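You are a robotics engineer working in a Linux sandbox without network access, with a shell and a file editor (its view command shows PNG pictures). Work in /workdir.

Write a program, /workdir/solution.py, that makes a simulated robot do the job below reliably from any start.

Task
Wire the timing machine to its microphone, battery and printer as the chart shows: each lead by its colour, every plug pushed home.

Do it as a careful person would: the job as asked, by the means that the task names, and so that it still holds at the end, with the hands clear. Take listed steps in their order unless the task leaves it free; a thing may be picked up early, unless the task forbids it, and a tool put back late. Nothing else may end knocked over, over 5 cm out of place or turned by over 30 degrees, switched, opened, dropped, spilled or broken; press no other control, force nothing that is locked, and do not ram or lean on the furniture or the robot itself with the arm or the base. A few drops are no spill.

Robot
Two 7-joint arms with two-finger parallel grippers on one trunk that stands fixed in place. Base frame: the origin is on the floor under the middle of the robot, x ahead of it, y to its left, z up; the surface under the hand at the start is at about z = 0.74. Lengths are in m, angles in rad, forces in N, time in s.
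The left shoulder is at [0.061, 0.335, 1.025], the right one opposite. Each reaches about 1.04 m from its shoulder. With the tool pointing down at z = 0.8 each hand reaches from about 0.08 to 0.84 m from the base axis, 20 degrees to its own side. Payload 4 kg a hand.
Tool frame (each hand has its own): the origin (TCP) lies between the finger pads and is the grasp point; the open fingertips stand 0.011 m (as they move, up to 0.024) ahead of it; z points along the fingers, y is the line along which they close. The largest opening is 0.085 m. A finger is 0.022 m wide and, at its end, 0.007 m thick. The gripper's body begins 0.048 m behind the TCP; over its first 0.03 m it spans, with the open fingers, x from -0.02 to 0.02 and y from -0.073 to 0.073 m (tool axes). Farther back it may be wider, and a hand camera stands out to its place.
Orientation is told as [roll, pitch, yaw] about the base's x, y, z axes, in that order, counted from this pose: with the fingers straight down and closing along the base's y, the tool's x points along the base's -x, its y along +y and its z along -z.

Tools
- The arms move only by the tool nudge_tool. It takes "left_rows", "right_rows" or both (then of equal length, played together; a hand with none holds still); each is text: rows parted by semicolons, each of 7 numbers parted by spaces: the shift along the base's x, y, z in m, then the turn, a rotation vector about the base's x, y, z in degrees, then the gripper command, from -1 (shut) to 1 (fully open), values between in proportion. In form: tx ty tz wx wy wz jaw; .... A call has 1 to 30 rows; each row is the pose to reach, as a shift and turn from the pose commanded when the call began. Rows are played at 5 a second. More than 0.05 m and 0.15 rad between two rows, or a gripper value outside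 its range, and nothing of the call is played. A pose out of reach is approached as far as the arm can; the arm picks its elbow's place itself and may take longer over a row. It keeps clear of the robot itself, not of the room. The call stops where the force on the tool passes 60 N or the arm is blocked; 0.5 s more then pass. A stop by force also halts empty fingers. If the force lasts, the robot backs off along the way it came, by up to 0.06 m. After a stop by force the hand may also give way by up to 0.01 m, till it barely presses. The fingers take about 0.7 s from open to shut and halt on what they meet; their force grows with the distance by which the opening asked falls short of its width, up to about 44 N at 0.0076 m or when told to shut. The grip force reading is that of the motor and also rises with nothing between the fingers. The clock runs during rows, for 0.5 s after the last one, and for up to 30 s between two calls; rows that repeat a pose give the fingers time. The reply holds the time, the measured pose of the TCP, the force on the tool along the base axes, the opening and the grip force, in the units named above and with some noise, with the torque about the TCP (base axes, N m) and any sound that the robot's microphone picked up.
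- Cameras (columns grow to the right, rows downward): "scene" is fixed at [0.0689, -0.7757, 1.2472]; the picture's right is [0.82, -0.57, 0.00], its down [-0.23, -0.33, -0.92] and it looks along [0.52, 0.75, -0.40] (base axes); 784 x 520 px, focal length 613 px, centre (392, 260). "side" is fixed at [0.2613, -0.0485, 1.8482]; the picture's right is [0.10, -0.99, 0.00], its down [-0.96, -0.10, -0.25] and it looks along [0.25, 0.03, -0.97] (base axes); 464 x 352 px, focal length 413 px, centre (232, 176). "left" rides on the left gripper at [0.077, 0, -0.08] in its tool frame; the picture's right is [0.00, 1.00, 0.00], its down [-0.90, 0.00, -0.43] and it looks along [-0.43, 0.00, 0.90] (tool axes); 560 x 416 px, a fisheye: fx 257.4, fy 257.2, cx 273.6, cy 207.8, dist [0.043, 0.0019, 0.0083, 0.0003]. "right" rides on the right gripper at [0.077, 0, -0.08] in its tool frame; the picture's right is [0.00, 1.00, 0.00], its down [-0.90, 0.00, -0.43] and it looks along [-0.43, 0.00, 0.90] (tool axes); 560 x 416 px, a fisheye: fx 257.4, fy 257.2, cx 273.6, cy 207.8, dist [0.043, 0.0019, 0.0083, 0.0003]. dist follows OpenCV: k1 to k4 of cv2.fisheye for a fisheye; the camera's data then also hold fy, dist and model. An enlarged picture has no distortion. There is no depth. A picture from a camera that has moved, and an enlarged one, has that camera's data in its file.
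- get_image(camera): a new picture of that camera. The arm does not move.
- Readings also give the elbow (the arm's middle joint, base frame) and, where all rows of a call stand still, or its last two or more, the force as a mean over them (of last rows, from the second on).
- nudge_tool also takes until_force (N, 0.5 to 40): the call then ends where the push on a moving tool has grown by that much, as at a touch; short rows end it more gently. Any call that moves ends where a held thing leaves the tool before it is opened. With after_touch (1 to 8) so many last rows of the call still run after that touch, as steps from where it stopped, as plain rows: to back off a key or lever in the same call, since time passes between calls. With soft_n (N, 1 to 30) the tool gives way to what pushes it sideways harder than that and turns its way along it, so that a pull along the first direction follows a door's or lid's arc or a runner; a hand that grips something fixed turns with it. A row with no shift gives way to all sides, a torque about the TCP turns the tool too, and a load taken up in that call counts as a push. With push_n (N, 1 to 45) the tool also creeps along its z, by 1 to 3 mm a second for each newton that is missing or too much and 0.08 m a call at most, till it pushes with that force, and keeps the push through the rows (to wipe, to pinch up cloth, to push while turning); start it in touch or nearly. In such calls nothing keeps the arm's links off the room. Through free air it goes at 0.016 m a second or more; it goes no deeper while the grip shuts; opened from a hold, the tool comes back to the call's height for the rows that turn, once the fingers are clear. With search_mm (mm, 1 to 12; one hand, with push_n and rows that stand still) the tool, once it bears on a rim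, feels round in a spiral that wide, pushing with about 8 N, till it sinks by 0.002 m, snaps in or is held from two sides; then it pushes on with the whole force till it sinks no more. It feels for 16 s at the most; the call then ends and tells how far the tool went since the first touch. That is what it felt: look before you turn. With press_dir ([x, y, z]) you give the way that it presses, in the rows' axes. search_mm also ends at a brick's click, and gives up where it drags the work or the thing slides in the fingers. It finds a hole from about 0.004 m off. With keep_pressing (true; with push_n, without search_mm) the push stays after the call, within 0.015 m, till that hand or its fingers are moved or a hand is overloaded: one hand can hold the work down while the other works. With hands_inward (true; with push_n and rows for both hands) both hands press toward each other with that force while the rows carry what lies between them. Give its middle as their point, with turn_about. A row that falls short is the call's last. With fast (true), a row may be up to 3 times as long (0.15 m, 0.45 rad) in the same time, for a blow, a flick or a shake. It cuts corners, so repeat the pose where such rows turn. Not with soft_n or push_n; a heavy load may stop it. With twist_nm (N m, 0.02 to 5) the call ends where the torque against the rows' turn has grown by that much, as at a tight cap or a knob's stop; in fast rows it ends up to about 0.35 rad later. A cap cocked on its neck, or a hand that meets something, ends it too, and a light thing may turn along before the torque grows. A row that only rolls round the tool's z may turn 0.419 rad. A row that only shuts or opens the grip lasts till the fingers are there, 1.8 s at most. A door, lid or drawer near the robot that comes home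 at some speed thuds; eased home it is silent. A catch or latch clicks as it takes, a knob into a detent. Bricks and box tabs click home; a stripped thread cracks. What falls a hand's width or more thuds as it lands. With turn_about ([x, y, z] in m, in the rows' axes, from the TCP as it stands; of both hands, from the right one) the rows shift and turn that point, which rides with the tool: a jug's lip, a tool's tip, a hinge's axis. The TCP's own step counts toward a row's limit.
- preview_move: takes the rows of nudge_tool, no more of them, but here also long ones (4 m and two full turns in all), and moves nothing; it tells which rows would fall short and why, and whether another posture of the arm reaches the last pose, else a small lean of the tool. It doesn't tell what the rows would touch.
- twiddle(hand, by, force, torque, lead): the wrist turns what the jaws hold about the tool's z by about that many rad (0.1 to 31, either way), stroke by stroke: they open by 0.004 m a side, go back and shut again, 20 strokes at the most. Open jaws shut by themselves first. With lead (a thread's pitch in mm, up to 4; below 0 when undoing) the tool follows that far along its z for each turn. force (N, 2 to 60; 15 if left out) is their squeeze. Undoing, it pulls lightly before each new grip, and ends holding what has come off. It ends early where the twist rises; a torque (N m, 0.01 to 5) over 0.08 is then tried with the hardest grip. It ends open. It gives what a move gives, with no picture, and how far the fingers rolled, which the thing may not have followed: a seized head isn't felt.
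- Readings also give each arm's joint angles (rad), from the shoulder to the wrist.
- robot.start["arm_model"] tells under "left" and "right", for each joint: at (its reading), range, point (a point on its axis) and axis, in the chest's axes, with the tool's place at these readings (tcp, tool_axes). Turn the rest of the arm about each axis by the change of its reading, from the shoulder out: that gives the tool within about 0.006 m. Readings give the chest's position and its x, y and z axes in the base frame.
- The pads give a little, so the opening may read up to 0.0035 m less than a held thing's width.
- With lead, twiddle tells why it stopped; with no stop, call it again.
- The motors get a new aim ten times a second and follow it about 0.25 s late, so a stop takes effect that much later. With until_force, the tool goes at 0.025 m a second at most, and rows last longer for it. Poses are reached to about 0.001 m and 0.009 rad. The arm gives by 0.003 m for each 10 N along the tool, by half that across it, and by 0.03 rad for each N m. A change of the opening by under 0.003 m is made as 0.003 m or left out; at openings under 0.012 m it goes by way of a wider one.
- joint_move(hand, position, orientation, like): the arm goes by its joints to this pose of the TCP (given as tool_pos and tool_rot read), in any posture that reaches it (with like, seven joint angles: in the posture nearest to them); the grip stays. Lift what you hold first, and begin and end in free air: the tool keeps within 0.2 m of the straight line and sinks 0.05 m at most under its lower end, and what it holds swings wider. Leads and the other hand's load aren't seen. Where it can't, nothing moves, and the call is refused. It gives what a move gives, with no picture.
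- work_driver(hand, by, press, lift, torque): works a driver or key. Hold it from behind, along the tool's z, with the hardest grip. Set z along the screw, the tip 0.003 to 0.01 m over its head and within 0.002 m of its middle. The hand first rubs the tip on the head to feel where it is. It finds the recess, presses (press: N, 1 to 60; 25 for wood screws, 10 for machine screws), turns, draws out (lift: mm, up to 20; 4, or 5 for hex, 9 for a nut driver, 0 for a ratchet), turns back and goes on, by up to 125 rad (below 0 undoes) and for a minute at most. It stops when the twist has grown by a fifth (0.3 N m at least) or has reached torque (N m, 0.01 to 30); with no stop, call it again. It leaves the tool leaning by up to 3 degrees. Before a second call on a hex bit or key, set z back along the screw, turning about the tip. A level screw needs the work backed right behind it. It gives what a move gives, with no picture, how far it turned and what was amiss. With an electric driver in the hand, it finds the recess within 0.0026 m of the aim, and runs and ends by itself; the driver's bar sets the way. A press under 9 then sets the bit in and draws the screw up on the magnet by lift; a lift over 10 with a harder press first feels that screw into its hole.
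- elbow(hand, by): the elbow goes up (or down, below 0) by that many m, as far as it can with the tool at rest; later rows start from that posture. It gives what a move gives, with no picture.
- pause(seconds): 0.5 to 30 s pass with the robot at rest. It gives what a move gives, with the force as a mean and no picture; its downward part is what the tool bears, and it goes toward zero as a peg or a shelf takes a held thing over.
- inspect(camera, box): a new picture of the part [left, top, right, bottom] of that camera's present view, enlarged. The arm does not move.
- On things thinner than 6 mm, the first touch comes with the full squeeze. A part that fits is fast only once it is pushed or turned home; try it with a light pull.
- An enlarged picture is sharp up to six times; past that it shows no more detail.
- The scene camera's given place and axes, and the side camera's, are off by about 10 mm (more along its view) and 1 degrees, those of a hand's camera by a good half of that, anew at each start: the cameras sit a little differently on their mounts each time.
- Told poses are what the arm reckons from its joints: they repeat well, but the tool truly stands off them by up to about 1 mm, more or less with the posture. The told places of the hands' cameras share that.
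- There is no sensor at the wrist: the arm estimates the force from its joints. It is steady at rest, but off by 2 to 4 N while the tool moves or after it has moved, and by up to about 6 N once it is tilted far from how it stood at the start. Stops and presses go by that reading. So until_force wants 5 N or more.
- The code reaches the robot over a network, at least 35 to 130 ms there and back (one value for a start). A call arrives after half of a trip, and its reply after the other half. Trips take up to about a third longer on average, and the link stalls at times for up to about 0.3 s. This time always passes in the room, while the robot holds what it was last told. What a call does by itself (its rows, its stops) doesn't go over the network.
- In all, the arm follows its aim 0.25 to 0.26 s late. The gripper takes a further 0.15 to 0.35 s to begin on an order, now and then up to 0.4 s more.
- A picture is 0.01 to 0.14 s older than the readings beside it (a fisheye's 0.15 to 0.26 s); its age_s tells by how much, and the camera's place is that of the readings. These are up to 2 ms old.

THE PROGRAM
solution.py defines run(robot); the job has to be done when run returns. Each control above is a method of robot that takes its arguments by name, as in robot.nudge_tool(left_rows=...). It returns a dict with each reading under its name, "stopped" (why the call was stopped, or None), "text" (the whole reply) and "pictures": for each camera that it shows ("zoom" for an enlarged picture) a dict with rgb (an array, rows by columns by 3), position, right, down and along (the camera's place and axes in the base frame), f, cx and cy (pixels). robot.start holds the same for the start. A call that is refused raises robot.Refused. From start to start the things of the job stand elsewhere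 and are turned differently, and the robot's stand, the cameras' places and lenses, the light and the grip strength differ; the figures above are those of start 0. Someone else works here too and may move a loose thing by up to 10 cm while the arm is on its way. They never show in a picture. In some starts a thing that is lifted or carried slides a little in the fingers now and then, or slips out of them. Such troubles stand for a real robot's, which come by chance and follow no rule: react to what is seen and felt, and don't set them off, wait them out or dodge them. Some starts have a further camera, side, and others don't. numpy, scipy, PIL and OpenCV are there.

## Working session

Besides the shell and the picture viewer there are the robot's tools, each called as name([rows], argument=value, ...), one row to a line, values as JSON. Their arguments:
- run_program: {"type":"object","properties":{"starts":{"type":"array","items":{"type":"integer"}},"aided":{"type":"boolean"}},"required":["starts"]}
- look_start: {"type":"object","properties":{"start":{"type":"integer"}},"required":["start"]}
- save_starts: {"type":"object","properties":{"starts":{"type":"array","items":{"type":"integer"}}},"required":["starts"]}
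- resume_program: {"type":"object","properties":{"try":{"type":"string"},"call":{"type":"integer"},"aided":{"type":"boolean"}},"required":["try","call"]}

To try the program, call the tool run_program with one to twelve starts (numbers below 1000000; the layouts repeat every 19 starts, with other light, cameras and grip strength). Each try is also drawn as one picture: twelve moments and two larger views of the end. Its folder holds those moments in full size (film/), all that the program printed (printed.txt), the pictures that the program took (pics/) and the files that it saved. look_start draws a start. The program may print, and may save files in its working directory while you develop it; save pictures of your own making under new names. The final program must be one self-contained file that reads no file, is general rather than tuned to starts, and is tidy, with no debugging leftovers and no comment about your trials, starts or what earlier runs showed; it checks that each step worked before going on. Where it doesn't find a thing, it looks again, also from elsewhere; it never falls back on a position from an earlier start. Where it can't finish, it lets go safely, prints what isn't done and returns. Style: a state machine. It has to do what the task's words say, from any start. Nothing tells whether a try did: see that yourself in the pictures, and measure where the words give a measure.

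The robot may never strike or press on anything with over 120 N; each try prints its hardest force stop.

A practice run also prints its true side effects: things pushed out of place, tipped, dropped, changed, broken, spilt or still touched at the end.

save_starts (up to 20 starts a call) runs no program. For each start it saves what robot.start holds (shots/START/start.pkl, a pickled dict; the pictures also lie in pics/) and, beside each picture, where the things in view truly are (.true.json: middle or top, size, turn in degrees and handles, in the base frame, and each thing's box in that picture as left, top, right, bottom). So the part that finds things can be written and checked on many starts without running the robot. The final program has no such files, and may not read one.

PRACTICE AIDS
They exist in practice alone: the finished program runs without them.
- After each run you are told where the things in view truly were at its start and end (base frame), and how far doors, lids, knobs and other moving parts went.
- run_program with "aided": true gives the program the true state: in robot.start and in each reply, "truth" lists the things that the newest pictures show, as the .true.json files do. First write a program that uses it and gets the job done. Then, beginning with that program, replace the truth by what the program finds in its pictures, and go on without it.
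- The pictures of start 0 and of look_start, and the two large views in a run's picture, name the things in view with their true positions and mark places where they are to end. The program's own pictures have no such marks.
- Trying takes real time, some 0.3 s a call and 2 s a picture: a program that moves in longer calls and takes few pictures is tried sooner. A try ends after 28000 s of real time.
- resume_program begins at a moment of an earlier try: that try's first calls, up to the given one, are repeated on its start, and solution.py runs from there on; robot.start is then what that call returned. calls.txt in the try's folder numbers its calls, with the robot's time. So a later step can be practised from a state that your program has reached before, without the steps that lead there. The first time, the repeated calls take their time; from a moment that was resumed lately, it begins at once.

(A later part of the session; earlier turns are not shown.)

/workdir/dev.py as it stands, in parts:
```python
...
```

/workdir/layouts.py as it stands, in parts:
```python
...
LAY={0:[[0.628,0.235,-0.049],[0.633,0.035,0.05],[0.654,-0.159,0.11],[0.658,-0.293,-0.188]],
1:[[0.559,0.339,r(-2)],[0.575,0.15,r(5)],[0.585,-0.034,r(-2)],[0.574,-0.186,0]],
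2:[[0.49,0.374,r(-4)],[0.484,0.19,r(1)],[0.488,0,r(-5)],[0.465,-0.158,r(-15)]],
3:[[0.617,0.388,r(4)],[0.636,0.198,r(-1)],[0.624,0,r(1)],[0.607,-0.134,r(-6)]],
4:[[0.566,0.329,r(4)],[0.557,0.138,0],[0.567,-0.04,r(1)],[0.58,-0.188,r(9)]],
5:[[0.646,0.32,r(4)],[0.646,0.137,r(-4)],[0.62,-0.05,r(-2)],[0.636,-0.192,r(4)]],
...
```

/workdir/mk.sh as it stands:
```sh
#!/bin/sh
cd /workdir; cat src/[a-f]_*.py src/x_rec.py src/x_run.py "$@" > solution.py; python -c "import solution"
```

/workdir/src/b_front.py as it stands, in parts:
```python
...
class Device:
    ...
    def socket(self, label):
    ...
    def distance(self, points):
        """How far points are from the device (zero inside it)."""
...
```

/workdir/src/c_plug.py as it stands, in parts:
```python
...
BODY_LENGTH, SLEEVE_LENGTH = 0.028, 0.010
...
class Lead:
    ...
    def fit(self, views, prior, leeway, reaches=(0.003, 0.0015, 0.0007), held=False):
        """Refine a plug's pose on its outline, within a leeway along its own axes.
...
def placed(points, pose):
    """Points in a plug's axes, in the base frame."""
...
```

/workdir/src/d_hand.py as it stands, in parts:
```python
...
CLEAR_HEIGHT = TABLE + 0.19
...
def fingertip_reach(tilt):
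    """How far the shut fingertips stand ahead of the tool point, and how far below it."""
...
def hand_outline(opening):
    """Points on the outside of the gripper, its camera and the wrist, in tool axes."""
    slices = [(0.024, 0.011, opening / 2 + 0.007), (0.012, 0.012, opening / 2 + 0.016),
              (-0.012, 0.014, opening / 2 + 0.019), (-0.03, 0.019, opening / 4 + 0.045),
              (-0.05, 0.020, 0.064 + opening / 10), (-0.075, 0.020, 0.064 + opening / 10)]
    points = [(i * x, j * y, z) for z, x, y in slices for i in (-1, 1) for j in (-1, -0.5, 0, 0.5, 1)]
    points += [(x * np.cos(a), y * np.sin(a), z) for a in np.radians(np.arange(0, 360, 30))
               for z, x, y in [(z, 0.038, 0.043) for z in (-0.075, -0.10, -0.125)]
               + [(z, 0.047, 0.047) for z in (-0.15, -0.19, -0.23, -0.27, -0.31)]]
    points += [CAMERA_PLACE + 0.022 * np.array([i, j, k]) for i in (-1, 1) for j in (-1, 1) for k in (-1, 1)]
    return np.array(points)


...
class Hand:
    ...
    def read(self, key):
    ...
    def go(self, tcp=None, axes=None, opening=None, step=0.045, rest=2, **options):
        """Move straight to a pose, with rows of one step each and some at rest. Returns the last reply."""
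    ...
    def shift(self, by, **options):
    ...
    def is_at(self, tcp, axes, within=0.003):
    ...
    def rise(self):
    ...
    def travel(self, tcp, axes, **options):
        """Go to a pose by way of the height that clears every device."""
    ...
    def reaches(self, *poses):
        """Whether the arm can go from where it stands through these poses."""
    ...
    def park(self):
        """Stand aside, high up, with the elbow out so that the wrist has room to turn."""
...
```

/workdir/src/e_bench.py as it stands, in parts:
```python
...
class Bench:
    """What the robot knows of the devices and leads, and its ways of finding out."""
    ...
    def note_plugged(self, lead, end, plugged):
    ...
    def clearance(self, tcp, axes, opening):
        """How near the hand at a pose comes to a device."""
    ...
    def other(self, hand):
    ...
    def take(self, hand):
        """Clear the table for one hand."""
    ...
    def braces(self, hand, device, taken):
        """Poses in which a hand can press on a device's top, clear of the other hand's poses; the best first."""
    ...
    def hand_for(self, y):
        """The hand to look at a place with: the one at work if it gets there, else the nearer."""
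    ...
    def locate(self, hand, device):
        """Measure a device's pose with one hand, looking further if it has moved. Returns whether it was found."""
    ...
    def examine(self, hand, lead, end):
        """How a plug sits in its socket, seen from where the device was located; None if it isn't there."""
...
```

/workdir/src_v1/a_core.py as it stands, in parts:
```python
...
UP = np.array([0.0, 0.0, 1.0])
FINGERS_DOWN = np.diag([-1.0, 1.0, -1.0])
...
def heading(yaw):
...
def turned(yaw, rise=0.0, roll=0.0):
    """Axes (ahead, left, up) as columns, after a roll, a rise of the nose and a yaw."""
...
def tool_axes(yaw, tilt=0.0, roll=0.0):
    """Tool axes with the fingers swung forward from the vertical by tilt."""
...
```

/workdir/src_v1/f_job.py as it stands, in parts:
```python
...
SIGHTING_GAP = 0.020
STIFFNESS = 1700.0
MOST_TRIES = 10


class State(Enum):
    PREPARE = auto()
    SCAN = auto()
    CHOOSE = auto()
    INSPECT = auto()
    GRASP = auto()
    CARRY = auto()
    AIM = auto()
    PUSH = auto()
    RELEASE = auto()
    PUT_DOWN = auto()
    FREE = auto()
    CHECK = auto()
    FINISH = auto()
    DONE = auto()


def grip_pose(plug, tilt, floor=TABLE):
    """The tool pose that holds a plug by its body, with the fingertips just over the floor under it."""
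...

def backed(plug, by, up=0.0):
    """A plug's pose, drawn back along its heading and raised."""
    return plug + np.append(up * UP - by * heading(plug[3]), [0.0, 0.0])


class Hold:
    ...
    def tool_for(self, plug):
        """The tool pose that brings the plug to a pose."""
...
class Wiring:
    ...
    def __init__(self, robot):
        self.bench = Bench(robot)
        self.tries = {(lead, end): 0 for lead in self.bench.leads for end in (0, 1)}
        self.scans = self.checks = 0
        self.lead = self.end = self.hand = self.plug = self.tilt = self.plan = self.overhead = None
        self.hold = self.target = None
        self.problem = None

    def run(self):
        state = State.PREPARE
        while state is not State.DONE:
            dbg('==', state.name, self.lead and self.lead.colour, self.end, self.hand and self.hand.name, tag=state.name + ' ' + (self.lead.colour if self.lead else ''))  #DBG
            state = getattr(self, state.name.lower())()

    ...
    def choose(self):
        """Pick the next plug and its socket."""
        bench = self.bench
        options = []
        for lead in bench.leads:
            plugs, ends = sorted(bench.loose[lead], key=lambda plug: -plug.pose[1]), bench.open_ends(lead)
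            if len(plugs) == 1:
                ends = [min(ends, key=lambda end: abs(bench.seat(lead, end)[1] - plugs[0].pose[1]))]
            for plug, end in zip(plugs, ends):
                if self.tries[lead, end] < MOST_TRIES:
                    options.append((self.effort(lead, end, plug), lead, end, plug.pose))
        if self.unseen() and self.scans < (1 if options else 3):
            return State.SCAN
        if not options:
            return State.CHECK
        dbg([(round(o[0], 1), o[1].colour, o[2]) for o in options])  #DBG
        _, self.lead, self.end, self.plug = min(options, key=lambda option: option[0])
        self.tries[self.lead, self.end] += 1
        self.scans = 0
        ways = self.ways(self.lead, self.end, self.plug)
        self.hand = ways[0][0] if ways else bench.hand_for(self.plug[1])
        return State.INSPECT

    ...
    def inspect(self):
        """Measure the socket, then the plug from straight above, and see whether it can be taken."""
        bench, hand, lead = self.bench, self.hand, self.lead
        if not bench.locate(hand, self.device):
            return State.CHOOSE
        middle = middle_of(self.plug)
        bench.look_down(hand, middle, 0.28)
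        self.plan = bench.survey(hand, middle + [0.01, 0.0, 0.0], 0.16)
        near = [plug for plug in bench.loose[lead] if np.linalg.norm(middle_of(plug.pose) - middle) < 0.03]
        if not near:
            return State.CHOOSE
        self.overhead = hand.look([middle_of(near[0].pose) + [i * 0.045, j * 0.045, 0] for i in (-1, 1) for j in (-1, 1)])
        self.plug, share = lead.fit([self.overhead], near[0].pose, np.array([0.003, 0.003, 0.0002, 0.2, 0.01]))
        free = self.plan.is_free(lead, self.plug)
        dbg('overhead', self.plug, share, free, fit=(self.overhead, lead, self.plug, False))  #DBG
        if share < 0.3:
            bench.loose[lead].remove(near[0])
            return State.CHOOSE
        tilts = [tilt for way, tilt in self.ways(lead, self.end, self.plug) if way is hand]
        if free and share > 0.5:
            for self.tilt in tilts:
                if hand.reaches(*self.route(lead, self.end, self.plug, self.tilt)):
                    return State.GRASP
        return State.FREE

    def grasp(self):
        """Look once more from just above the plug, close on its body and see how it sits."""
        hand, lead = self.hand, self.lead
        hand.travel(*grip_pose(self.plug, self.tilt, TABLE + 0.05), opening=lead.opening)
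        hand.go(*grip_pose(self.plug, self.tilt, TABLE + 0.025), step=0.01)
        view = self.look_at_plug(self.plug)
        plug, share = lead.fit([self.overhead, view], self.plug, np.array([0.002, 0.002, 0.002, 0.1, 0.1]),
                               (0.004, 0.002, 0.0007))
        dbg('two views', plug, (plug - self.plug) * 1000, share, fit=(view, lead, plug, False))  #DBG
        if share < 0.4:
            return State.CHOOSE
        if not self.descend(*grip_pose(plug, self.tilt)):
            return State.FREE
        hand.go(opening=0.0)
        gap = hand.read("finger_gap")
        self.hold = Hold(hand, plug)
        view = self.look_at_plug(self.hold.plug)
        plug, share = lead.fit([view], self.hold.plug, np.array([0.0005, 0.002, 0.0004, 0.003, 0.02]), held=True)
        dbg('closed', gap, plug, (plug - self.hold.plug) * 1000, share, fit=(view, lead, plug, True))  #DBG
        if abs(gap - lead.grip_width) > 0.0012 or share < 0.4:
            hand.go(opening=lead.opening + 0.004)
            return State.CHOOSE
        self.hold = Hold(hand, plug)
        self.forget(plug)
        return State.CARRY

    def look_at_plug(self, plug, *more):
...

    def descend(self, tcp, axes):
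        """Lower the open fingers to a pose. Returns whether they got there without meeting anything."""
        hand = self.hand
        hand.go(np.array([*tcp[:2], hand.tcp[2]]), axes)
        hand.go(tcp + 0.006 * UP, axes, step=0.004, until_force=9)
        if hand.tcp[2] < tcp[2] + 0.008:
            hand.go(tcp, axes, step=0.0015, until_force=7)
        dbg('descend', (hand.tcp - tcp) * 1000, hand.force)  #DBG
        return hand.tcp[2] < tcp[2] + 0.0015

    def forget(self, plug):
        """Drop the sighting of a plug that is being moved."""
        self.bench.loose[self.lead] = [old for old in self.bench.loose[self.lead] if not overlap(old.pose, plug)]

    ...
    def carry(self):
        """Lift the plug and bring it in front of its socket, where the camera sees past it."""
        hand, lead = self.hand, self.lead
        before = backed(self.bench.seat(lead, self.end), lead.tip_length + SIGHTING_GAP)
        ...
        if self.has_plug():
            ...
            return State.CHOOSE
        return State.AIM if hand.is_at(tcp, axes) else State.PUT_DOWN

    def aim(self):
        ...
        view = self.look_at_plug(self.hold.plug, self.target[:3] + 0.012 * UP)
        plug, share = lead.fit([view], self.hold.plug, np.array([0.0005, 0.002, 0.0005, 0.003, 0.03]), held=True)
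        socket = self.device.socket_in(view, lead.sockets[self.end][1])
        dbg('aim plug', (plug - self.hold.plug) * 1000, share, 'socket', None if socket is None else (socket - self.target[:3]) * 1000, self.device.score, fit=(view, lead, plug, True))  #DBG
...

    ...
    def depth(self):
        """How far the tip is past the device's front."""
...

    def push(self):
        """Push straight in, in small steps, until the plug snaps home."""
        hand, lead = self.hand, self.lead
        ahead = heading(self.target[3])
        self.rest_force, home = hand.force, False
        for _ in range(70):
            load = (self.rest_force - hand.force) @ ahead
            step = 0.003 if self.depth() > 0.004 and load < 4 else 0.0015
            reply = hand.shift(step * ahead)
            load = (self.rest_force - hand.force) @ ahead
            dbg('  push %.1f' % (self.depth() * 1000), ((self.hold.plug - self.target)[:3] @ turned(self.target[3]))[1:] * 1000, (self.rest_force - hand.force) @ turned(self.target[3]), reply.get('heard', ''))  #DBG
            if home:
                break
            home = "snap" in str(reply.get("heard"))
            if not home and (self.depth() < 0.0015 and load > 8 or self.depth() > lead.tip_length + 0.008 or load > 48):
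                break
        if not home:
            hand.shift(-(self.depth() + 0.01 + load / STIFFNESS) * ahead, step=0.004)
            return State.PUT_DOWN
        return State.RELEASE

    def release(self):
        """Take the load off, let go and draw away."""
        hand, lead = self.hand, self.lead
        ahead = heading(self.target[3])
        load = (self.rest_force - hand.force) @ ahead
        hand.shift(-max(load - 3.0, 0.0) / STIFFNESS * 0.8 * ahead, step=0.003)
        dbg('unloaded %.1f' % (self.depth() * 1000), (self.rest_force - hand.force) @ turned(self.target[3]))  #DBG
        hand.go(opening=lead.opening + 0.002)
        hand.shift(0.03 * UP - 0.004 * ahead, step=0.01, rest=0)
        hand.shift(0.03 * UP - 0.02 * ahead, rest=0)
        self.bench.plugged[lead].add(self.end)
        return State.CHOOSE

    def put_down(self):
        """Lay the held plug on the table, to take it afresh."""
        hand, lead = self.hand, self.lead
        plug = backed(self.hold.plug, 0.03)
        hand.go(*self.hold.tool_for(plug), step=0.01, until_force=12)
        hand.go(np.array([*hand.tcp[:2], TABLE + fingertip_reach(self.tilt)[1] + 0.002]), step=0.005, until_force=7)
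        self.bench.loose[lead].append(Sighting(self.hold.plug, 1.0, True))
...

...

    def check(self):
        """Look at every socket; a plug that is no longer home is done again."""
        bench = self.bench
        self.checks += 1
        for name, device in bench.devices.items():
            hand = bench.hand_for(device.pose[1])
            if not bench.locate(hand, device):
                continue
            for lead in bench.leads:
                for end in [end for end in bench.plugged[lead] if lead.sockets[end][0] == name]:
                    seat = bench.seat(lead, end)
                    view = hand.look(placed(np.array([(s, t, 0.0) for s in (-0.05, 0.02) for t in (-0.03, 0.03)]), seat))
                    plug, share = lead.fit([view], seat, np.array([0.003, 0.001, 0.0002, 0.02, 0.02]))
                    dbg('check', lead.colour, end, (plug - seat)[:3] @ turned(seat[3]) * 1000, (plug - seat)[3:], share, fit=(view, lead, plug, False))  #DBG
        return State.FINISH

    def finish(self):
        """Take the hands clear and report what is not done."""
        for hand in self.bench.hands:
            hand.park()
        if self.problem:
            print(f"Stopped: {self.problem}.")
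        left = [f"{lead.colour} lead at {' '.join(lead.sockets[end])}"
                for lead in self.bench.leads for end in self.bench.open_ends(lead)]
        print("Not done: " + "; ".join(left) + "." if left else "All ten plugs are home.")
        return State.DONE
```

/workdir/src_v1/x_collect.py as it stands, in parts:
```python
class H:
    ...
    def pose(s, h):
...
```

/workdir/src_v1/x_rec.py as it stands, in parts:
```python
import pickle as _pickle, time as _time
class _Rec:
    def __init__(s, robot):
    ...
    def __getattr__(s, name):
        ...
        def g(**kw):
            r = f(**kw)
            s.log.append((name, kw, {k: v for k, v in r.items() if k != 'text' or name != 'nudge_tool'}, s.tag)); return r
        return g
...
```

```bash
cd /workdir; python - <<'E'
def sub(path, old, new, count=1):
    s=open(path).read(); assert old in s, (path, old[:60]); open(path,'w').write(s.replace(old,new,count))
F='src/f_job.py'
sub(F,'''STIFFNESS = 1700.0
MOST_TRIES = 10
''','''SLEEVE_OPENING = 0.019
STIFFNESS = 1700.0
BRACING_FORCE = 28
MOST_TRIES, MOST_PRESSES, MOST_STEPS = 6, 3, 500
''')
sub(F,'''    AIM = auto()
    PUSH = auto()
    RELEASE = auto()
''','''    BRACE = auto()
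    AIM = auto()
    PUSH = auto()
    RELEASE = auto()
    VERIFY = auto()
    SWAP = auto()
    PRESS = auto()
''')
sub(F,'''def backed(plug, by, up=0.0):
    """A plug's pose, drawn back along its heading and raised."""
    return plug + np.append(up * UP - by * heading(plug[3]), [0.0, 0.0])
''','''def sleeve_pose(plug, tilt, roll, above=0.0):
    """The tool pose that holds a plug by its sleeve, right behind its body, rolled about the plug's axis."""
    ahead, below = fingertip_reach(tilt)
    rolled = turned(plug[3], 0.0, roll)
    back = placed(np.array([-BODY_LENGTH - 0.002, 0.0, 0.0]), plug)
    return back + rolled @ [-ahead, 0.0, below - 0.0055 + above], rolled @ tool_axes(0.0, tilt)
''')
sub(F,'''        self.scans = self.checks = 0
        self.lead = self.end = self.hand = self.plug = self.tilt = self.plan = self.overhead = None
        self.hold = self.target = None
''','''        self.presses = dict(self.tries)
        self.home = set()
        self.scans = self.checks = 0
        self.lead = self.end = self.hand = self.plug = self.tilt = self.plan = self.overhead = None
        self.hold = self.target = self.roll = self.rest_force = None
        self.braced = self.bottomed = False
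''')
sub(F,'''        state = State.PREPARE
        while state is not State.DONE:
''','''        state, steps = State.PREPARE, 0
        while state is not State.DONE:
            steps += 1
            if steps > MOST_STEPS and state is State.CHOOSE:
                self.problem, state = "too many steps", State.FINISH
''')
sub(F,'''np.array([0.002, 0.002, 0.002, 0.1, 0.1]),
                               (0.004''','''np.array([0.002, 0.002, 0.002, 0.1, 0.002]),
                               (0.004''')
sub(F,"np.array([0.003, 0.003, 0.0002, 0.2, 0.01]))","np.array([0.003, 0.003, 0.0002, 0.2, 0.002]))")
sub(F,"np.array([0.0005, 0.002, 0.0004, 0.003, 0.02]), held=True)\n","np.array([0.0005, 0.002, 0.0004, 0.003, 0.002]), held=True)\n        self.ref = lead.fit([view], plug, np.array([0.0005, 0.002, 0.003, 0.003, 0.2]), held=True)[0] - plug; dbg('loose', self.ref * 1000)  #DBG\n")
s=open(F).read()
a=s.index('    def descend('); b=s.index('    def forget(')
s=s[:a]+'''    def descend(self, tcp, axes, up=UP):
        """Lower the open fingers to a pose. Returns whether they got there without meeting anything."""
        hand = self.hand
        hand.go(tcp + (hand.tcp - tcp) @ up * up, axes)
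        hand.go(tcp + 0.006 * up, axes, step=0.004, until_force=9)
        if (hand.tcp - tcp) @ up < 0.008:
            hand.go(tcp, axes, step=0.0015, until_force=7)
        dbg('descend', (hand.tcp - tcp) * 1000, hand.force)  #DBG
        return (hand.tcp - tcp) @ up < 0.0015

'''+s[b:]
s=s.replace("        return State.AIM if hand.is_at(tcp, axes) else State.PUT_DOWN\n",'''        return State.BRACE if hand.is_at(tcp, axes) else State.PUT_DOWN

    def brace(self):
        """Hold the device down with the other hand, if that can get there."""
        seat = self.bench.seat(self.lead, self.end)
        self.hold_down([(self.hand.tcp, self.hand.axes), self.hold.tool_for(backed(seat, -0.005))])
        return State.AIM

    def hold_down(self, taken):
        """Press on the device's top with the other hand, clear of these poses of the working one."""
        helper = self.bench.other(self.hand)
        self.braced = False
        for _, (over, tcp, axes) in zip(range(12), self.bench.braces(helper, self.device, taken)):
            if not helper.reaches((over, axes), (tcp, axes)):
                dbg('brace unreachable', tcp, axes[:, 2])  #DBG
                continue
            helper.go(over, axes, opening=0.0, step=0.03)
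            if helper.is_at(over, axes, 0.006):
                helper.go(tcp + 0.008 * UP, axes, step=0.01, rest=0, until_force=12)
                helper.go(tcp - 0.008 * UP, axes, step=0.002, until_force=9)
                dbg('touch', (helper.tcp - tcp) * 1000, helper.force)  #DBG
                if abs(helper.tcp[2] - tcp[2]) < 0.0055:
                    helper.go(push_n=BRACING_FORCE, press_dir=[0.0, 0.0, -1.0], keep_pressing=True)
                    self.braced = helper.force[2] > 0.6 * BRACING_FORCE
            dbg('brace', self.braced, tcp, axes[:, 2], axes[:, 0], (helper.tcp - tcp) * 1000, helper.force)  #DBG
            if not self.braced:
                helper.park()
            return
        dbg('NO BRACE')  #DBG
''')
s=s.replace("np.array([0.0005, 0.002, 0.0005, 0.003, 0.03]), held=True)\n","np.array([0.0005, 0.002, 0.0005, 0.003, 0.002]), held=True)\n        dbg('loose', (lead.fit([view], self.hold.plug, np.array([0.0005, 0.002, 0.003, 0.003, 0.2]), held=True)[0] - self.hold.plug - self.ref) * 1000)  #DBG\n")
a=s.index('    def push('); b=s.index('    def put_down(')
s=s[:a]+'''    def push(self):
        """Put the tip into the hole; push it home if the device is held, else only until it sticks."""
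        hand, lead = self.hand, self.lead
        ahead = heading(self.target[3])
        self.rest_force, self.roll = hand.force, 0.0
        hand.snapped = self.bottomed = False
        hand.shift((0.004 - self.depth()) * ahead, step=0.001, until_force=7)
        dbg('entry %.1f' % (self.depth() * 1000), ((self.hold.plug - self.target)[:3] @ turned(self.target[3]))[1:] * 1000, (self.rest_force - hand.force) @ turned(self.target[3]), hand.readings['stopped'])  #DBG
        if self.depth() < 0.0015:
            hand.go(push_n=9, press_dir=ahead.tolist(), search_mm=3)
            dbg('SEARCH %.1f' % (self.depth() * 1000), ((self.hold.plug - self.target)[:3] @ turned(self.target[3]))[1:] * 1000, hand.readings['text'][:300])  #DBG
        if self.depth() < 0.0015:
            hand.shift(-0.012 * ahead, step=0.004)
            return State.PUT_DOWN
        if self.braced:
            self.drive(lead.tip_length - self.depth())
        else:
            hand.shift((0.62 * lead.tip_length + 0.003 - self.depth()) * ahead, step=0.001, until_force=9)
        dbg('pushed %.1f' % (self.depth() * 1000), ((self.hold.plug - self.target)[:3] @ turned(self.target[3]))[1:] * 1000, (self.rest_force - hand.force) @ turned(self.target[3]), hand.readings['stopped'])  #DBG
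        return State.RELEASE

    def drive(self, way):
        """Push the plug on by this way, ever harder, until it has snapped in and stands against its seat."""
        hand = self.hand
        ahead, start = heading(self.device.pose[2]), hand.tcp
        for force in (20, 28, 36, 42):
            more = max(force - (self.rest_force - hand.force) @ ahead, 6.0)
            left = way - (hand.tcp - start) @ ahead
            if left < -0.008:
                return
            hand.shift((max(left, 0.0) + 0.002 + more / STIFFNESS) * ahead, step=0.002, until_force=min(more, 40.0))
            dbg('  drive', force, 'left %.1f' % ((way - (hand.tcp - start) @ ahead) * 1000), (hand.tcp - start) @ turned(self.device.pose[2]) * 1000, (self.rest_force - hand.force) @ turned(self.device.pose[2]), self.bench.other(hand).force, hand.snapped, hand.readings['stopped'])  #DBG
            if hand.snapped and (hand.tcp - start) @ ahead > way - 0.0005:
                break
        self.bottomed = True

    def release(self):
        """Take the load off, let go of plug and device, and draw away."""
        hand, lead = self.hand, self.lead
        ahead, _, up = turned(self.device.pose[2], 0.0, self.roll).T
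        load = (self.rest_force - hand.force) @ ahead
        hand.shift(-max(load - 3.0, 0.0) / STIFFNESS * 0.8 * ahead, step=0.003)
        dbg('unloaded', (self.rest_force - hand.force) @ turned(self.device.pose[2]))  #DBG
        hand.go(opening=lead.opening + 0.002)
        self.bench.take(hand).shift(0.03 * up - 0.004 * ahead, step=0.01, rest=0)
        hand.shift(0.03 * UP - 0.02 * ahead, rest=0)
        self.bench.note_plugged(lead, self.end, True)
        if hand.snapped or self.bottomed and self.hold is None:
            self.home.add((lead, self.end))
        return State.VERIFY

    def verify(self):
        """Look at how the plug sits in its socket."""
        hand = self.bench.hand_for(self.device.pose[1])
        if not self.bench.locate(hand, self.device):
            return State.CHOOSE
        return State.SWAP if self.needs_press(hand) else State.CHOOSE

    def needs_press(self, hand):
        """Note whether the plug is home, part way in or gone. Returns whether it is to be pressed again."""
        bench, key = self.bench, (self.lead, self.end)
        self.plug = bench.examine(hand, *key)
        if self.plug is None:
            bench.note_plugged(*key, False)
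        if self.plug is None or self.gap() > 0.002:
            self.home.discard(key)
        return self.plug is not None and key not in self.home and self.presses[key] < MOST_PRESSES

    def gap(self):
        """How far the plug, as last seen, stands out of its seat."""
        seat = self.bench.seat(self.lead, self.end)
        return (seat - self.plug)[:3] @ heading(seat[3])

    def swap(self):
        """Bring one hand over the sleeve of a plug that is part way in, such that the other can hold the device."""
        bench, seat = self.bench, self.bench.seat(self.lead, self.end)
        self.presses[self.lead, self.end] += 1
        self.hold, grips = None, []
        for hand in bench.hands:
            for tilt in np.radians([15, 25, 35]):
                for roll in np.radians([0, 15, 28, 40]) * -hand.side:
                    poses = [sleeve_pose(self.plug, tilt, roll, 0.025), sleeve_pose(self.plug, tilt, roll),
                             sleeve_pose(backed(seat, -0.003), tilt, roll)]
                    slack = hand.slack(*poses, (np.array([*poses[0][0][:2], CLEAR_HEIGHT]), poses[0][1]))
                    if slack > 0 and min(bench.clearance(*pose, SLEEVE_OPENING) for pose in poses) > 0.005:
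                        grips.append((abs(roll) + tilt - 12 * min(slack, 0.04), hand, tilt, roll, poses))
        for _, hand, tilt, roll, poses in sorted(grips, key=lambda grip: grip[0]):
            if next(bench.braces(bench.other(hand), self.device, poses), None) is None:
                continue
            bench.take(hand).rise()
            if hand.reaches((np.array([*poses[0][0][:2], CLEAR_HEIGHT]), poses[0][1]), *poses):
                self.hand, self.tilt, self.roll = hand, tilt, roll
                dbg('swap', hand.name, np.degrees([tilt, roll]), hand.slack(*poses))  #DBG
                hand.travel(*poses[0], opening=SLEEVE_OPENING, step=0.03)
                self.hold_down(poses)
                return State.PRESS if self.braced else State.VERIFY
            hand.park()
        dbg('NO SWAP', len(grips))  #DBG
        return State.CHOOSE

    def press(self):
        """Take the plug by its sleeve, set it straight and push it home."""
        hand, lead = self.hand, self.lead
        gap, yaw = self.gap(), self.device.pose[2]
        view = self.look_at_plug(self.plug)
        plug, share = lead.fit([view], self.plug, np.array([0.002, 0.002, 0.0005, 0.03, 0.01]), (0.004, 0.002, 0.0007))
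        dbg('press view', (plug - self.plug) * 1000, share, fit=(view, lead, plug, False))  #DBG
        up = turned(yaw, 0.0, self.roll)[:, 2]
        tcp, _ = sleeve_pose(plug, self.tilt, self.roll)
        straight, axes = sleeve_pose(np.append(plug[:3], [yaw, 0.0]), self.tilt, self.roll)
        if share < 0.4 or not self.descend(tcp, axes, up):
            hand.shift(0.025 * up, step=0.01)
            return State.VERIFY
        self.rest_force = hand.force
        hand.go(opening=0.0)
        dbg('sleeve gap', hand.read('finger_gap'), (straight - tcp) * 1000, (self.rest_force - hand.force) @ turned(yaw))  #DBG
        hand.snapped = self.bottomed = False
        if hand.read("finger_gap") > 0.002:
            hand.go(straight, axes, step=0.001)
            self.drive(gap)
        return State.RELEASE

'''+s[b:]
s=s.replace('''        plug = backed(self.hold.plug, 0.03)
''','''        plug = backed(self.bench.take(hand) and self.hold.plug, 0.03)
''')
s=s.replace('''        plug = backed(self.bench.take(hand) and self.hold.plug, 0.03)
''','''        self.bench.take(hand)
        plug = backed(self.hold.plug, 0.03)
''')
a=s.index('    def check('); 
s=s[:a]+'''    def check(self):
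        """Look at every socket once more; a plug that is no longer home is done again."""
        bench = self.bench
        self.checks += 1
        count = len(self.home)
        for name, device in bench.devices.items():
            hand = bench.hand_for(device.pose[1])
            ends = [(lead, end) for lead in bench.leads for end in bench.plugged[lead] if lead.sockets[end][0] == name]
            if ends and bench.locate(hand, device):
                for self.lead, self.end in ends:
                    if self.needs_press(hand):
                        return State.SWAP
        self.scans = 0
        return State.CHOOSE if len(self.home) < count else State.FINISH

    def finish(self):
        """Take the hands clear and report what is not done."""
        for hand in self.bench.hands:
            hand.park()
        if self.problem:
            print(f"Stopped: {self.problem}.")
        left = [f"{lead.colour} lead at {' '.join(lead.sockets[end])}"
                for lead, end in self.tries if (lead, end) not in self.home]
        print("Not done: " + "; ".join(left) + "." if left else "All ten plugs are home.")
        return State.DONE
'''
s=s.replace("        self.scans = self.checks = 0\n","        self.scans = 0\n").replace("        self.checks += 1\n","")
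open(F,'w').write(s)
sub('src/x_rec.py',"            r = f(**kw)\n","            if len(s.log) > _CAP: raise RuntimeError('call cap')\n            r = f(**kw)\n")
sub('src/x_rec.py',"class _Rec:","_CAP = 1100\nclass _Rec:")
E
cat > t20.py <<'E'
from dev import *
from layouts import LAY
def dbg(*a,**k): pass
class R: start=pickle.load(open('shots/0/start.pkl','rb'))
b=Bench(R)
for s,lay in LAY.items():
    for d,p in zip(b.devices.values(),lay): d.pose=np.append(p,0)
    out=[];t=time.time()
    for l in b.leads:
        for e in(0,1):
            seat=b.seat(l,e); d=b.devices[l.sockets[e][0]]
            if d.name=='microphone':
                plug=backed(seat,l.tip_length*.4); grips=[]
                for hand in b.hands[1:]:
                  for tilt in np.radians([15, 25, 35]):
                    for roll in np.radians([0, 15, 28, 40]) * -hand.side:
                        poses = [sleeve_pose(plug, tilt, roll, 0.025), sleeve_pose(plug, tilt, roll), sleeve_pose(backed(seat, -0.003), tilt, roll)]
                        slack = hand.slack(*poses, (np.array([*poses[0][0][:2], CLEAR_HEIGHT]), poses[0][1]))
                        if slack > 0 and min(b.clearance(*pose, SLEEVE_OPENING) for pose in poses) > 0.005:
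                            grips.append((abs(roll) + tilt - 12 * min(slack, 0.04), hand, tilt, roll, poses))
                g=next((g for g in sorted(grips,key=lambda g:g[0]) if next(b.braces(b.hands[0],d,g[4]),None)),None)
                out.append('NONE' if g is None else '%d:%2.0f/%2.0f'%(len(grips),np.degrees(g[2]),np.degrees(g[3])))
            else:
                h=b.hands[0 if seat[1]>0 else 1]; lv=seat[2]-l.thickness/2
                r=next(b.braces(b.other(h),d,[grip_pose(backed(seat,l.tip_length+.02),.35,lv),grip_pose(backed(seat,-.005),.35,lv)]),None)
                out.append('NONE' if r is None else '%s%2.0f/%3.0f'%(h.name[0],np.degrees(np.arccos(-r[2][2,2])),np.degrees(Rotation.from_matrix(r[2]@FINGERS_DOWN).magnitude())))
    print('%2d'%s,' '.join('%9s'%o for o in out),round(time.time()-t,1),flush=True)
E
python t20.py
```

```text
 0  10:25/15   l 8/  8  11:15/15   l 8/  8   l18/ 35   r28/133   r 8/  8   r58/169   r38/ 99   r48/141 1.3
 1   8:15/28   l18/ 18   9:25/15   l18/ 18   l18/ 31   r18/138   l28/ 49   r38/ 83   r18/ 69   r28/ 41 1.4
 2   6:15/28   l 8/  8   9:25/15   l 8/  8   l 8/ 25   l 8/ 27   l 8/ 48   r18/ 43   r 8/ 50   r 8/ 46 1.4
 3   5:25/40   l28/ 29   7:25/28   l28/ 35   l28/ 38   l 8/ 31   l38/ 88   r28/174   r18/ 73   r38/ 55 1.4
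 4   8:15/28   l 8/  9  10:15/15   l 8/ 10   l18/ 24   r 8/141   l18/ 44   r38/ 58   r18/ 68   r28/ 40 1.3
 5   7:25/28   l18/ 20   8:15/28   l18/ 20   l28/ 35   r18/153   l28/ 45   r48/ 89   r28/ 86   r38/ 47 1.3
 6  12:15/ 0   l 8/  8  12:15/ 0   l 8/  8   r 8/  8   r18/125   r 8/  8   r48/ 92   r28/ 74   r38/ 45 1.3
 7   8:15/28   l 8/  9   7:25/15   l 8/  9   l18/ 29   l 8/ 35   l18/ 50   r38/ 69   r 8/ 53   r18/ 33 1.3
 8  12:15/ 0   l 8/  8  12:15/ 0   l 8/  8   r 8/  8   r28/ 98   r 8/  8   r48/ 80   r28/ 74   r38/ 54 1.3
 9      NONE   l18/ 24      NONE   l18/ 18   l28/ 31      NONE   r18/ 18      NONE      NONE   r48/154 1.1
10  11:15/15   l 8/  8   8:25/ 0   l 8/ 15   l 8/ 43   r28/ 79   r 8/  8   r48/ 83   r18/ 76   r38/ 51 1.3
11   6:25/15   l 8/  8   1:35/ 0   l 8/  8   l 8/ 19   r18/135   l 8/ 55   r28/152   r18/ 67   r38/ 49 1.3
12   8:15/28   l 8/ 10   7:25/15   l 8/ 12   l18/ 29   r28/ 68   l28/ 59   r48/ 85   r 8/ 96   r28/ 43 1.3
13   6:25/28   l28/ 28   8:15/28   l28/ 33   l28/ 68   r18/166   l28/162   r48/ 89   r18/179   r38/ 47 1.3
14   2:35/ 0   l18/ 18      NONE   l18/ 19   l18/ 35   r28/175   l28/ 57   r48/171   r28/146   r38/ 48 1.2
15   7:15/28   l 8/  9   9:25/15   l 8/ 14   l18/ 31   r 8/ 40   l28/ 62   r18/142   r18/ 67   r28/ 56 1.2
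16   9:35/15   l18/ 18   6:35/ 0   l18/ 18   l28/ 33      NONE   l28/ 43   r58/172      NONE   r48/175 1.4
17   7:15/15   l 8/  8      NONE   l 8/  8   l 8/ 16   r18/ 62   l 8/ 40   r48/ 84   r18/ 62   r38/ 51 1.3
18   2:35/15   l18/ 19      NONE   l18/ 20   l28/ 36   r18/ 68   l18/154   r38/ 59   r18/ 68   r28/ 41 1.2
```

```bash
cd /workdir; python - <<'E'
def sub(path, old, new, count=1):
    s=open(path).read(); assert old in s, (path, old[:60]); open(path,'w').write(s.replace(old,new,count))
sub('src/d_hand.py','''    slices = [(0.024, 0.011, opening / 2 + 0.007), (0.012, 0.012, opening / 2 + 0.016),
              (-0.012, 0.014, opening / 2 + 0.019), (-0.03, 0.019, opening / 4 + 0.045),
              (-0.05, 0.020, 0.064 + opening / 10), (-0.075, 0.020, 0.064 + opening / 10)]
''','''    slices = [(0.024, 0.011, opening / 2 + 0.007), (0.008, 0.012, opening / 2 + 0.015),
              (-0.010, 0.014, opening / 2 + 0.018), (-0.027, 0.016, opening / 2 + 0.032),
              (-0.046, 0.016, opening / 3 + 0.047), (-0.064, 0.016, opening / 8 + 0.063),
              (-0.080, 0.016, opening / 8 + 0.061)]
''')
E
cat > t21.py <<'E'
from dev import *
from layouts import LAY
def dbg(*a,**k): pass
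class R: start=pickle.load(open('shots/0/start.pkl','rb'))
b=Bench(R)
for s,lay in LAY.items():
    for d,p in zip(b.devices.values(),lay): d.pose=np.append(p,0)
    out=[]
    for l in b.leads:
        for e in(0,1):
            seat=b.seat(l,e); d=b.devices[l.sockets[e][0]]; lv=seat[2]-l.thickness/2
            def cl(tcp,axes,w):
                P=tcp+hand_outline(w)@axes.T
                return min(o.distance(P).min() for o in b.devices.values() if o is not d)
            c=[min(cl(*grip_pose(backed(seat,k),np.radians(t),lv),l.opening) for k in(0,.015,.03,.05)) for t in(10,20,33)]
            o='%3d%3d%3d'%tuple(np.minimum(c,.099)*1000)
            if d.name=='microphone':
                g=[]
                for t in np.radians([15,25,35,45]):
                    for r in np.radians([-10,0,15,28,40]):
                        poses=[sleeve_pose(backed(seat,k),t,r,a) for k,a in((l.tip_length*.4,.025),(l.tip_length*.4,0),(0,0))]
                        if b.hands[1].slack(*poses)>0: g.append((min(cl(*p,.019) for p in poses),t,r))
                c,t,r=max(g); o+=' [%2d %2.0f/%3.0f]'%(c*1000,np.degrees(t),np.degrees(r))
            out.append(o)
    print('%2d'%s,' |'.join(out),flush=True)
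E
python t21.py
```

```text
 0  61 67 77 [106 45/  0] | 33 37 43 | 19 32 42 [67 45/-10] | 75 78 83 | 74 78 83 |  7 21 32 | 32 38 41 | 22 22 23 | 22 29 33 | 63 64 67
 1  52 61 74 [94 45/ 15] | 25 28 33 | 21 31 40 [60 35/  0] | 66 69 72 | 64 67 71 |  6 18 26 | 24 27 29 | 37 42 47 | 31 33 38 | 81 85 90
 2  44 50 61 [82 45/ 15] | 24 29 31 |  8 18 27 [45 45/ 15] | 63 66 70 | 70 74 78 |  3 14 25 | 29 35 36 | 39 41 44 | 39 43 48 | 85 87 89
 3  56 65 78 [94 45/ 28] | 25 27 28 | 26 36 44 [63 35/ 15] | 66 67 69 | 74 76 79 | 25 37 47 | 31 33 36 | 28 31 33 | 18 19 24 | 67 72 76
 4  48 50 57 [85 45/  0] | 32 39 41 |  0 10 21 [48 45/-10] | 71 75 80 | 60 64 69 |  1 10 19 | 23 25 28 | 32 37 41 | 30 35 41 | 77 80 85
 5  44 51 63 [84 45/ 15] | 21 24 26 | 11 20 30 [50 45/  0] | 61 63 66 | 66 67 70 | 26 36 43 | 24 26 28 | 26 29 32 | 31 39 43 | 70 72 75
 6  74 86 99 [123 45/-10] | 16 13 10 | 53 61 63 [87 45/-10] | 57 54 53 | 71 74 78 | 17 29 39 | 29 33 37 | 32 34 35 | 48 56 60 | 77 79 80
 7  31 31 34 [62 45/  0] | 38 41 42 |  0  0  1 [26 45/-10] | 66 72 79 | 87 93 99 |  0  0  0 | 55 60 62 | 22 25 27 | 41 46 46 | 66 67 68
 8  38 42 53 [89 45/-10] | 23 26 28 |  0 10 19 [42 45/-10] | 60 63 68 | 71 76 80 |  6 18 29 | 30 37 38 | 19 20 21 | 37 42 44 | 60 61 62
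 9   0  0  0 [10 45/-10] | 75 82 85 |  0  0  0 [ 0 45/ 40] | 99 99 99 | 72 75 79 | 22 33 43 | 29 32 37 | 16 14  8 | 57 64 68 | 58 56 53
10  42 42 44 [77 45/-10] | 50 53 54 |  0  0  2 [35 45/-10] | 77 83 90 | 56 54 51 | 59 65 65 | 16 13  8 | 23 24 25 | 26 34 37 | 65 66 69
11  31 31 31 [54 45/  0] | 51 53 54 |  0  0  0 [22 45/-10] | 77 83 91 | 84 90 98 |  0  0  5 | 55 58 59 | 28 30 31 | 40 47 48 | 72 74 74
12  45 45 47 [69 45/  0] | 51 54 56 |  0  0  5 [37 45/-10] | 79 85 92 | 77 79 82 | 22 36 46 | 34 35 39 | 22 25 27 | 15 19 23 | 63 66 70
13  54 60 70 [90 45/ 15] | 32 38 42 | 12 24 34 [54 45/ 15] | 72 77 81 | 61 64 67 |  0 12 21 | 21 23 25 | 48 51 54 | 38 43 54 | 94 97 99
14  13 14 14 [34 45/-10] | 69 74 74 |  0  0  0 [ 0 45/ 40] | 93 99 99 | 76 80 84 |  6 20 32 | 33 38 43 | 22 23 23 | 32 39 42 | 64 64 65
15  61 67 79 [99 45/ 15] | 33 36 42 | 22 34 44 [66 45/  0] | 75 78 82 | 64 64 65 | 46 54 58 | 21 21 24 | 23 26 28 | 18 22 28 | 65 68 71
16  41 41 43 [78 45/-10] | 40 46 48 |  0  0  4 [35 45/-10] | 75 80 86 | 72 78 85 |  0  1  9 | 41 44 45 | 21 20 15 | 42 42 46 | 65 63 61
17  35 35 34 [62 45/-10] | 57 60 60 |  0  0  0 [20 45/-10] | 81 87 94 | 73 75 78 | 26 37 46 | 30 32 37 | 18 15 11 | 59 67 74 | 61 59 55
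18  30 31 30 [39 45/  0] | 71 72 72 |  0  0  0 [11 45/-10] | 91 97 94 | 58 56 52 | 64 70 70 | 17 14  9 | 33 38 43 | 30 33 38 | 78 81 86
```

```bash
cd /workdir && ls && wc -l src/* && cat mk.sh && cat src/a_core.py
```

```text
ba0.py
ba1.py
ba2.py
base0.py
cal0.pkl
dev.py
exp1.py
exp2.py
exp3.py
layouts.py
mk.sh
pics
runs
sheet.py
shots
show.py
solution.py
src
src_v1
start0
t1.py
t10.py
t11.py
t12.py
t13.py
t14.py
t15.py
t16.py
t17.py
t18.py
t19.py
t2.py
t20.py
t21.py
t3.py
t4.py
t5.py
t6.py
t7.py
t8.py
t9.py
v
viz.py
   78 src/a_core.py
  230 src/b_front.py
  297 src/c_plug.py
  161 src/d_hand.py
  225 src/e_bench.py
  584 src/f_job.py
   22 src/x_collect.py
   22 src/x_rec.py
   25 src/x_run.py
 1644 total
#!/bin/sh
cd /workdir; cat src/[a-f]_*.py src/x_rec.py src/x_run.py "$@" > solution.py; python -c "import solution"
from dataclasses import dataclass
from enum import Enum, auto

import cv2
import numpy as np
from scipy.optimize import least_squares
from scipy.spatial.transform import Rotation

TABLE = 0.74
UP = np.array([0.0, 0.0, 1.0])
FINGERS_DOWN = np.diag([-1.0, 1.0, -1.0])
CAMERA_PLACE = np.array([0.077, 0.0, -0.08])
CAMERA_AXES = np.array([[0.0, 1.0, 0.0], [-0.9026, 0.0, -0.4305], [-0.4305, 0.0, 0.9026]])


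def heading(yaw):
    return np.array([np.cos(yaw), np.sin(yaw), 0.0])


def leftward(yaw):
    return np.array([-np.sin(yaw), np.cos(yaw), 0.0])


def wrap(angle):
    return (angle + np.pi) % (2 * np.pi) - np.pi


def turned(yaw, rise=0.0, roll=0.0):
    """Axes (ahead, left, up) as columns, after a roll, a rise of the nose and a yaw."""
    return Rotation.from_euler("xyz", [roll, -rise, yaw]).as_matrix()


def tool_axes(yaw, tilt=0.0, roll=0.0):
    """Tool axes with the fingers swung forward from the vertical by tilt."""
    return turned(yaw, tilt, roll) @ FINGERS_DOWN


class View:
    """A picture of a hand camera, placed by the tool's pose and the camera's mount error."""

    def __init__(self, picture, tcp, axes, mount):
        self.picture, self.rgb = picture, picture["rgb"]
        self.tcp, self.axes = tcp, axes
        self.remount(mount)

    def remount(self, mount):
        self.eye = self.tcp + self.axes @ (CAMERA_PLACE + mount[:3] @ CAMERA_AXES)
        self.frame = Rotation.from_rotvec(mount[3:]).as_matrix().T @ CAMERA_AXES @ self.axes.T
        return self

    def project(self, points):
        p = self.picture
        c = (np.asarray(points) - self.eye) @ self.frame.T
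        if p.get("model") == "fisheye":
            r = np.maximum(np.hypot(c[..., 0], c[..., 1]), 1e-9)
            t = np.arctan2(r, c[..., 2])
            scale = t * np.polyval([*p["dist"][::-1], 1.0], t * t) / r
        else:
            scale = 1.0 / np.maximum(c[..., 2], 1e-6)
        return np.stack([p["f"] * scale * c[..., 0] + p["cx"],
                         p.get("fy", p["f"]) * scale * c[..., 1] + p["cy"]], -1)

    def footprint(self, point):
        """The size of a pixel at a point."""
        return (point - self.eye) @ self.frame[2] / self.picture["f"]

    def holds(self, pixels, margin=0):
        rows, columns = self.rgb.shape[:2]
        return np.all((pixels >= margin) & (pixels <= [columns - 1 - margin, rows - 1 - margin]), -1)

    def sample(self, points, image=None):
        """The picture's values at a two-dimensional grid of points."""
        return lookup(self.rgb if image is None else image, self.project(points))


def lookup(image, pixels):
    pixels = np.clip(pixels, -1e4, 1e4).astype(np.float32)
    return cv2.remap(image, pixels[..., 0], pixels[..., 1], cv2.INTER_LINEAR, borderMode=cv2.BORDER_REPLICATE)
```

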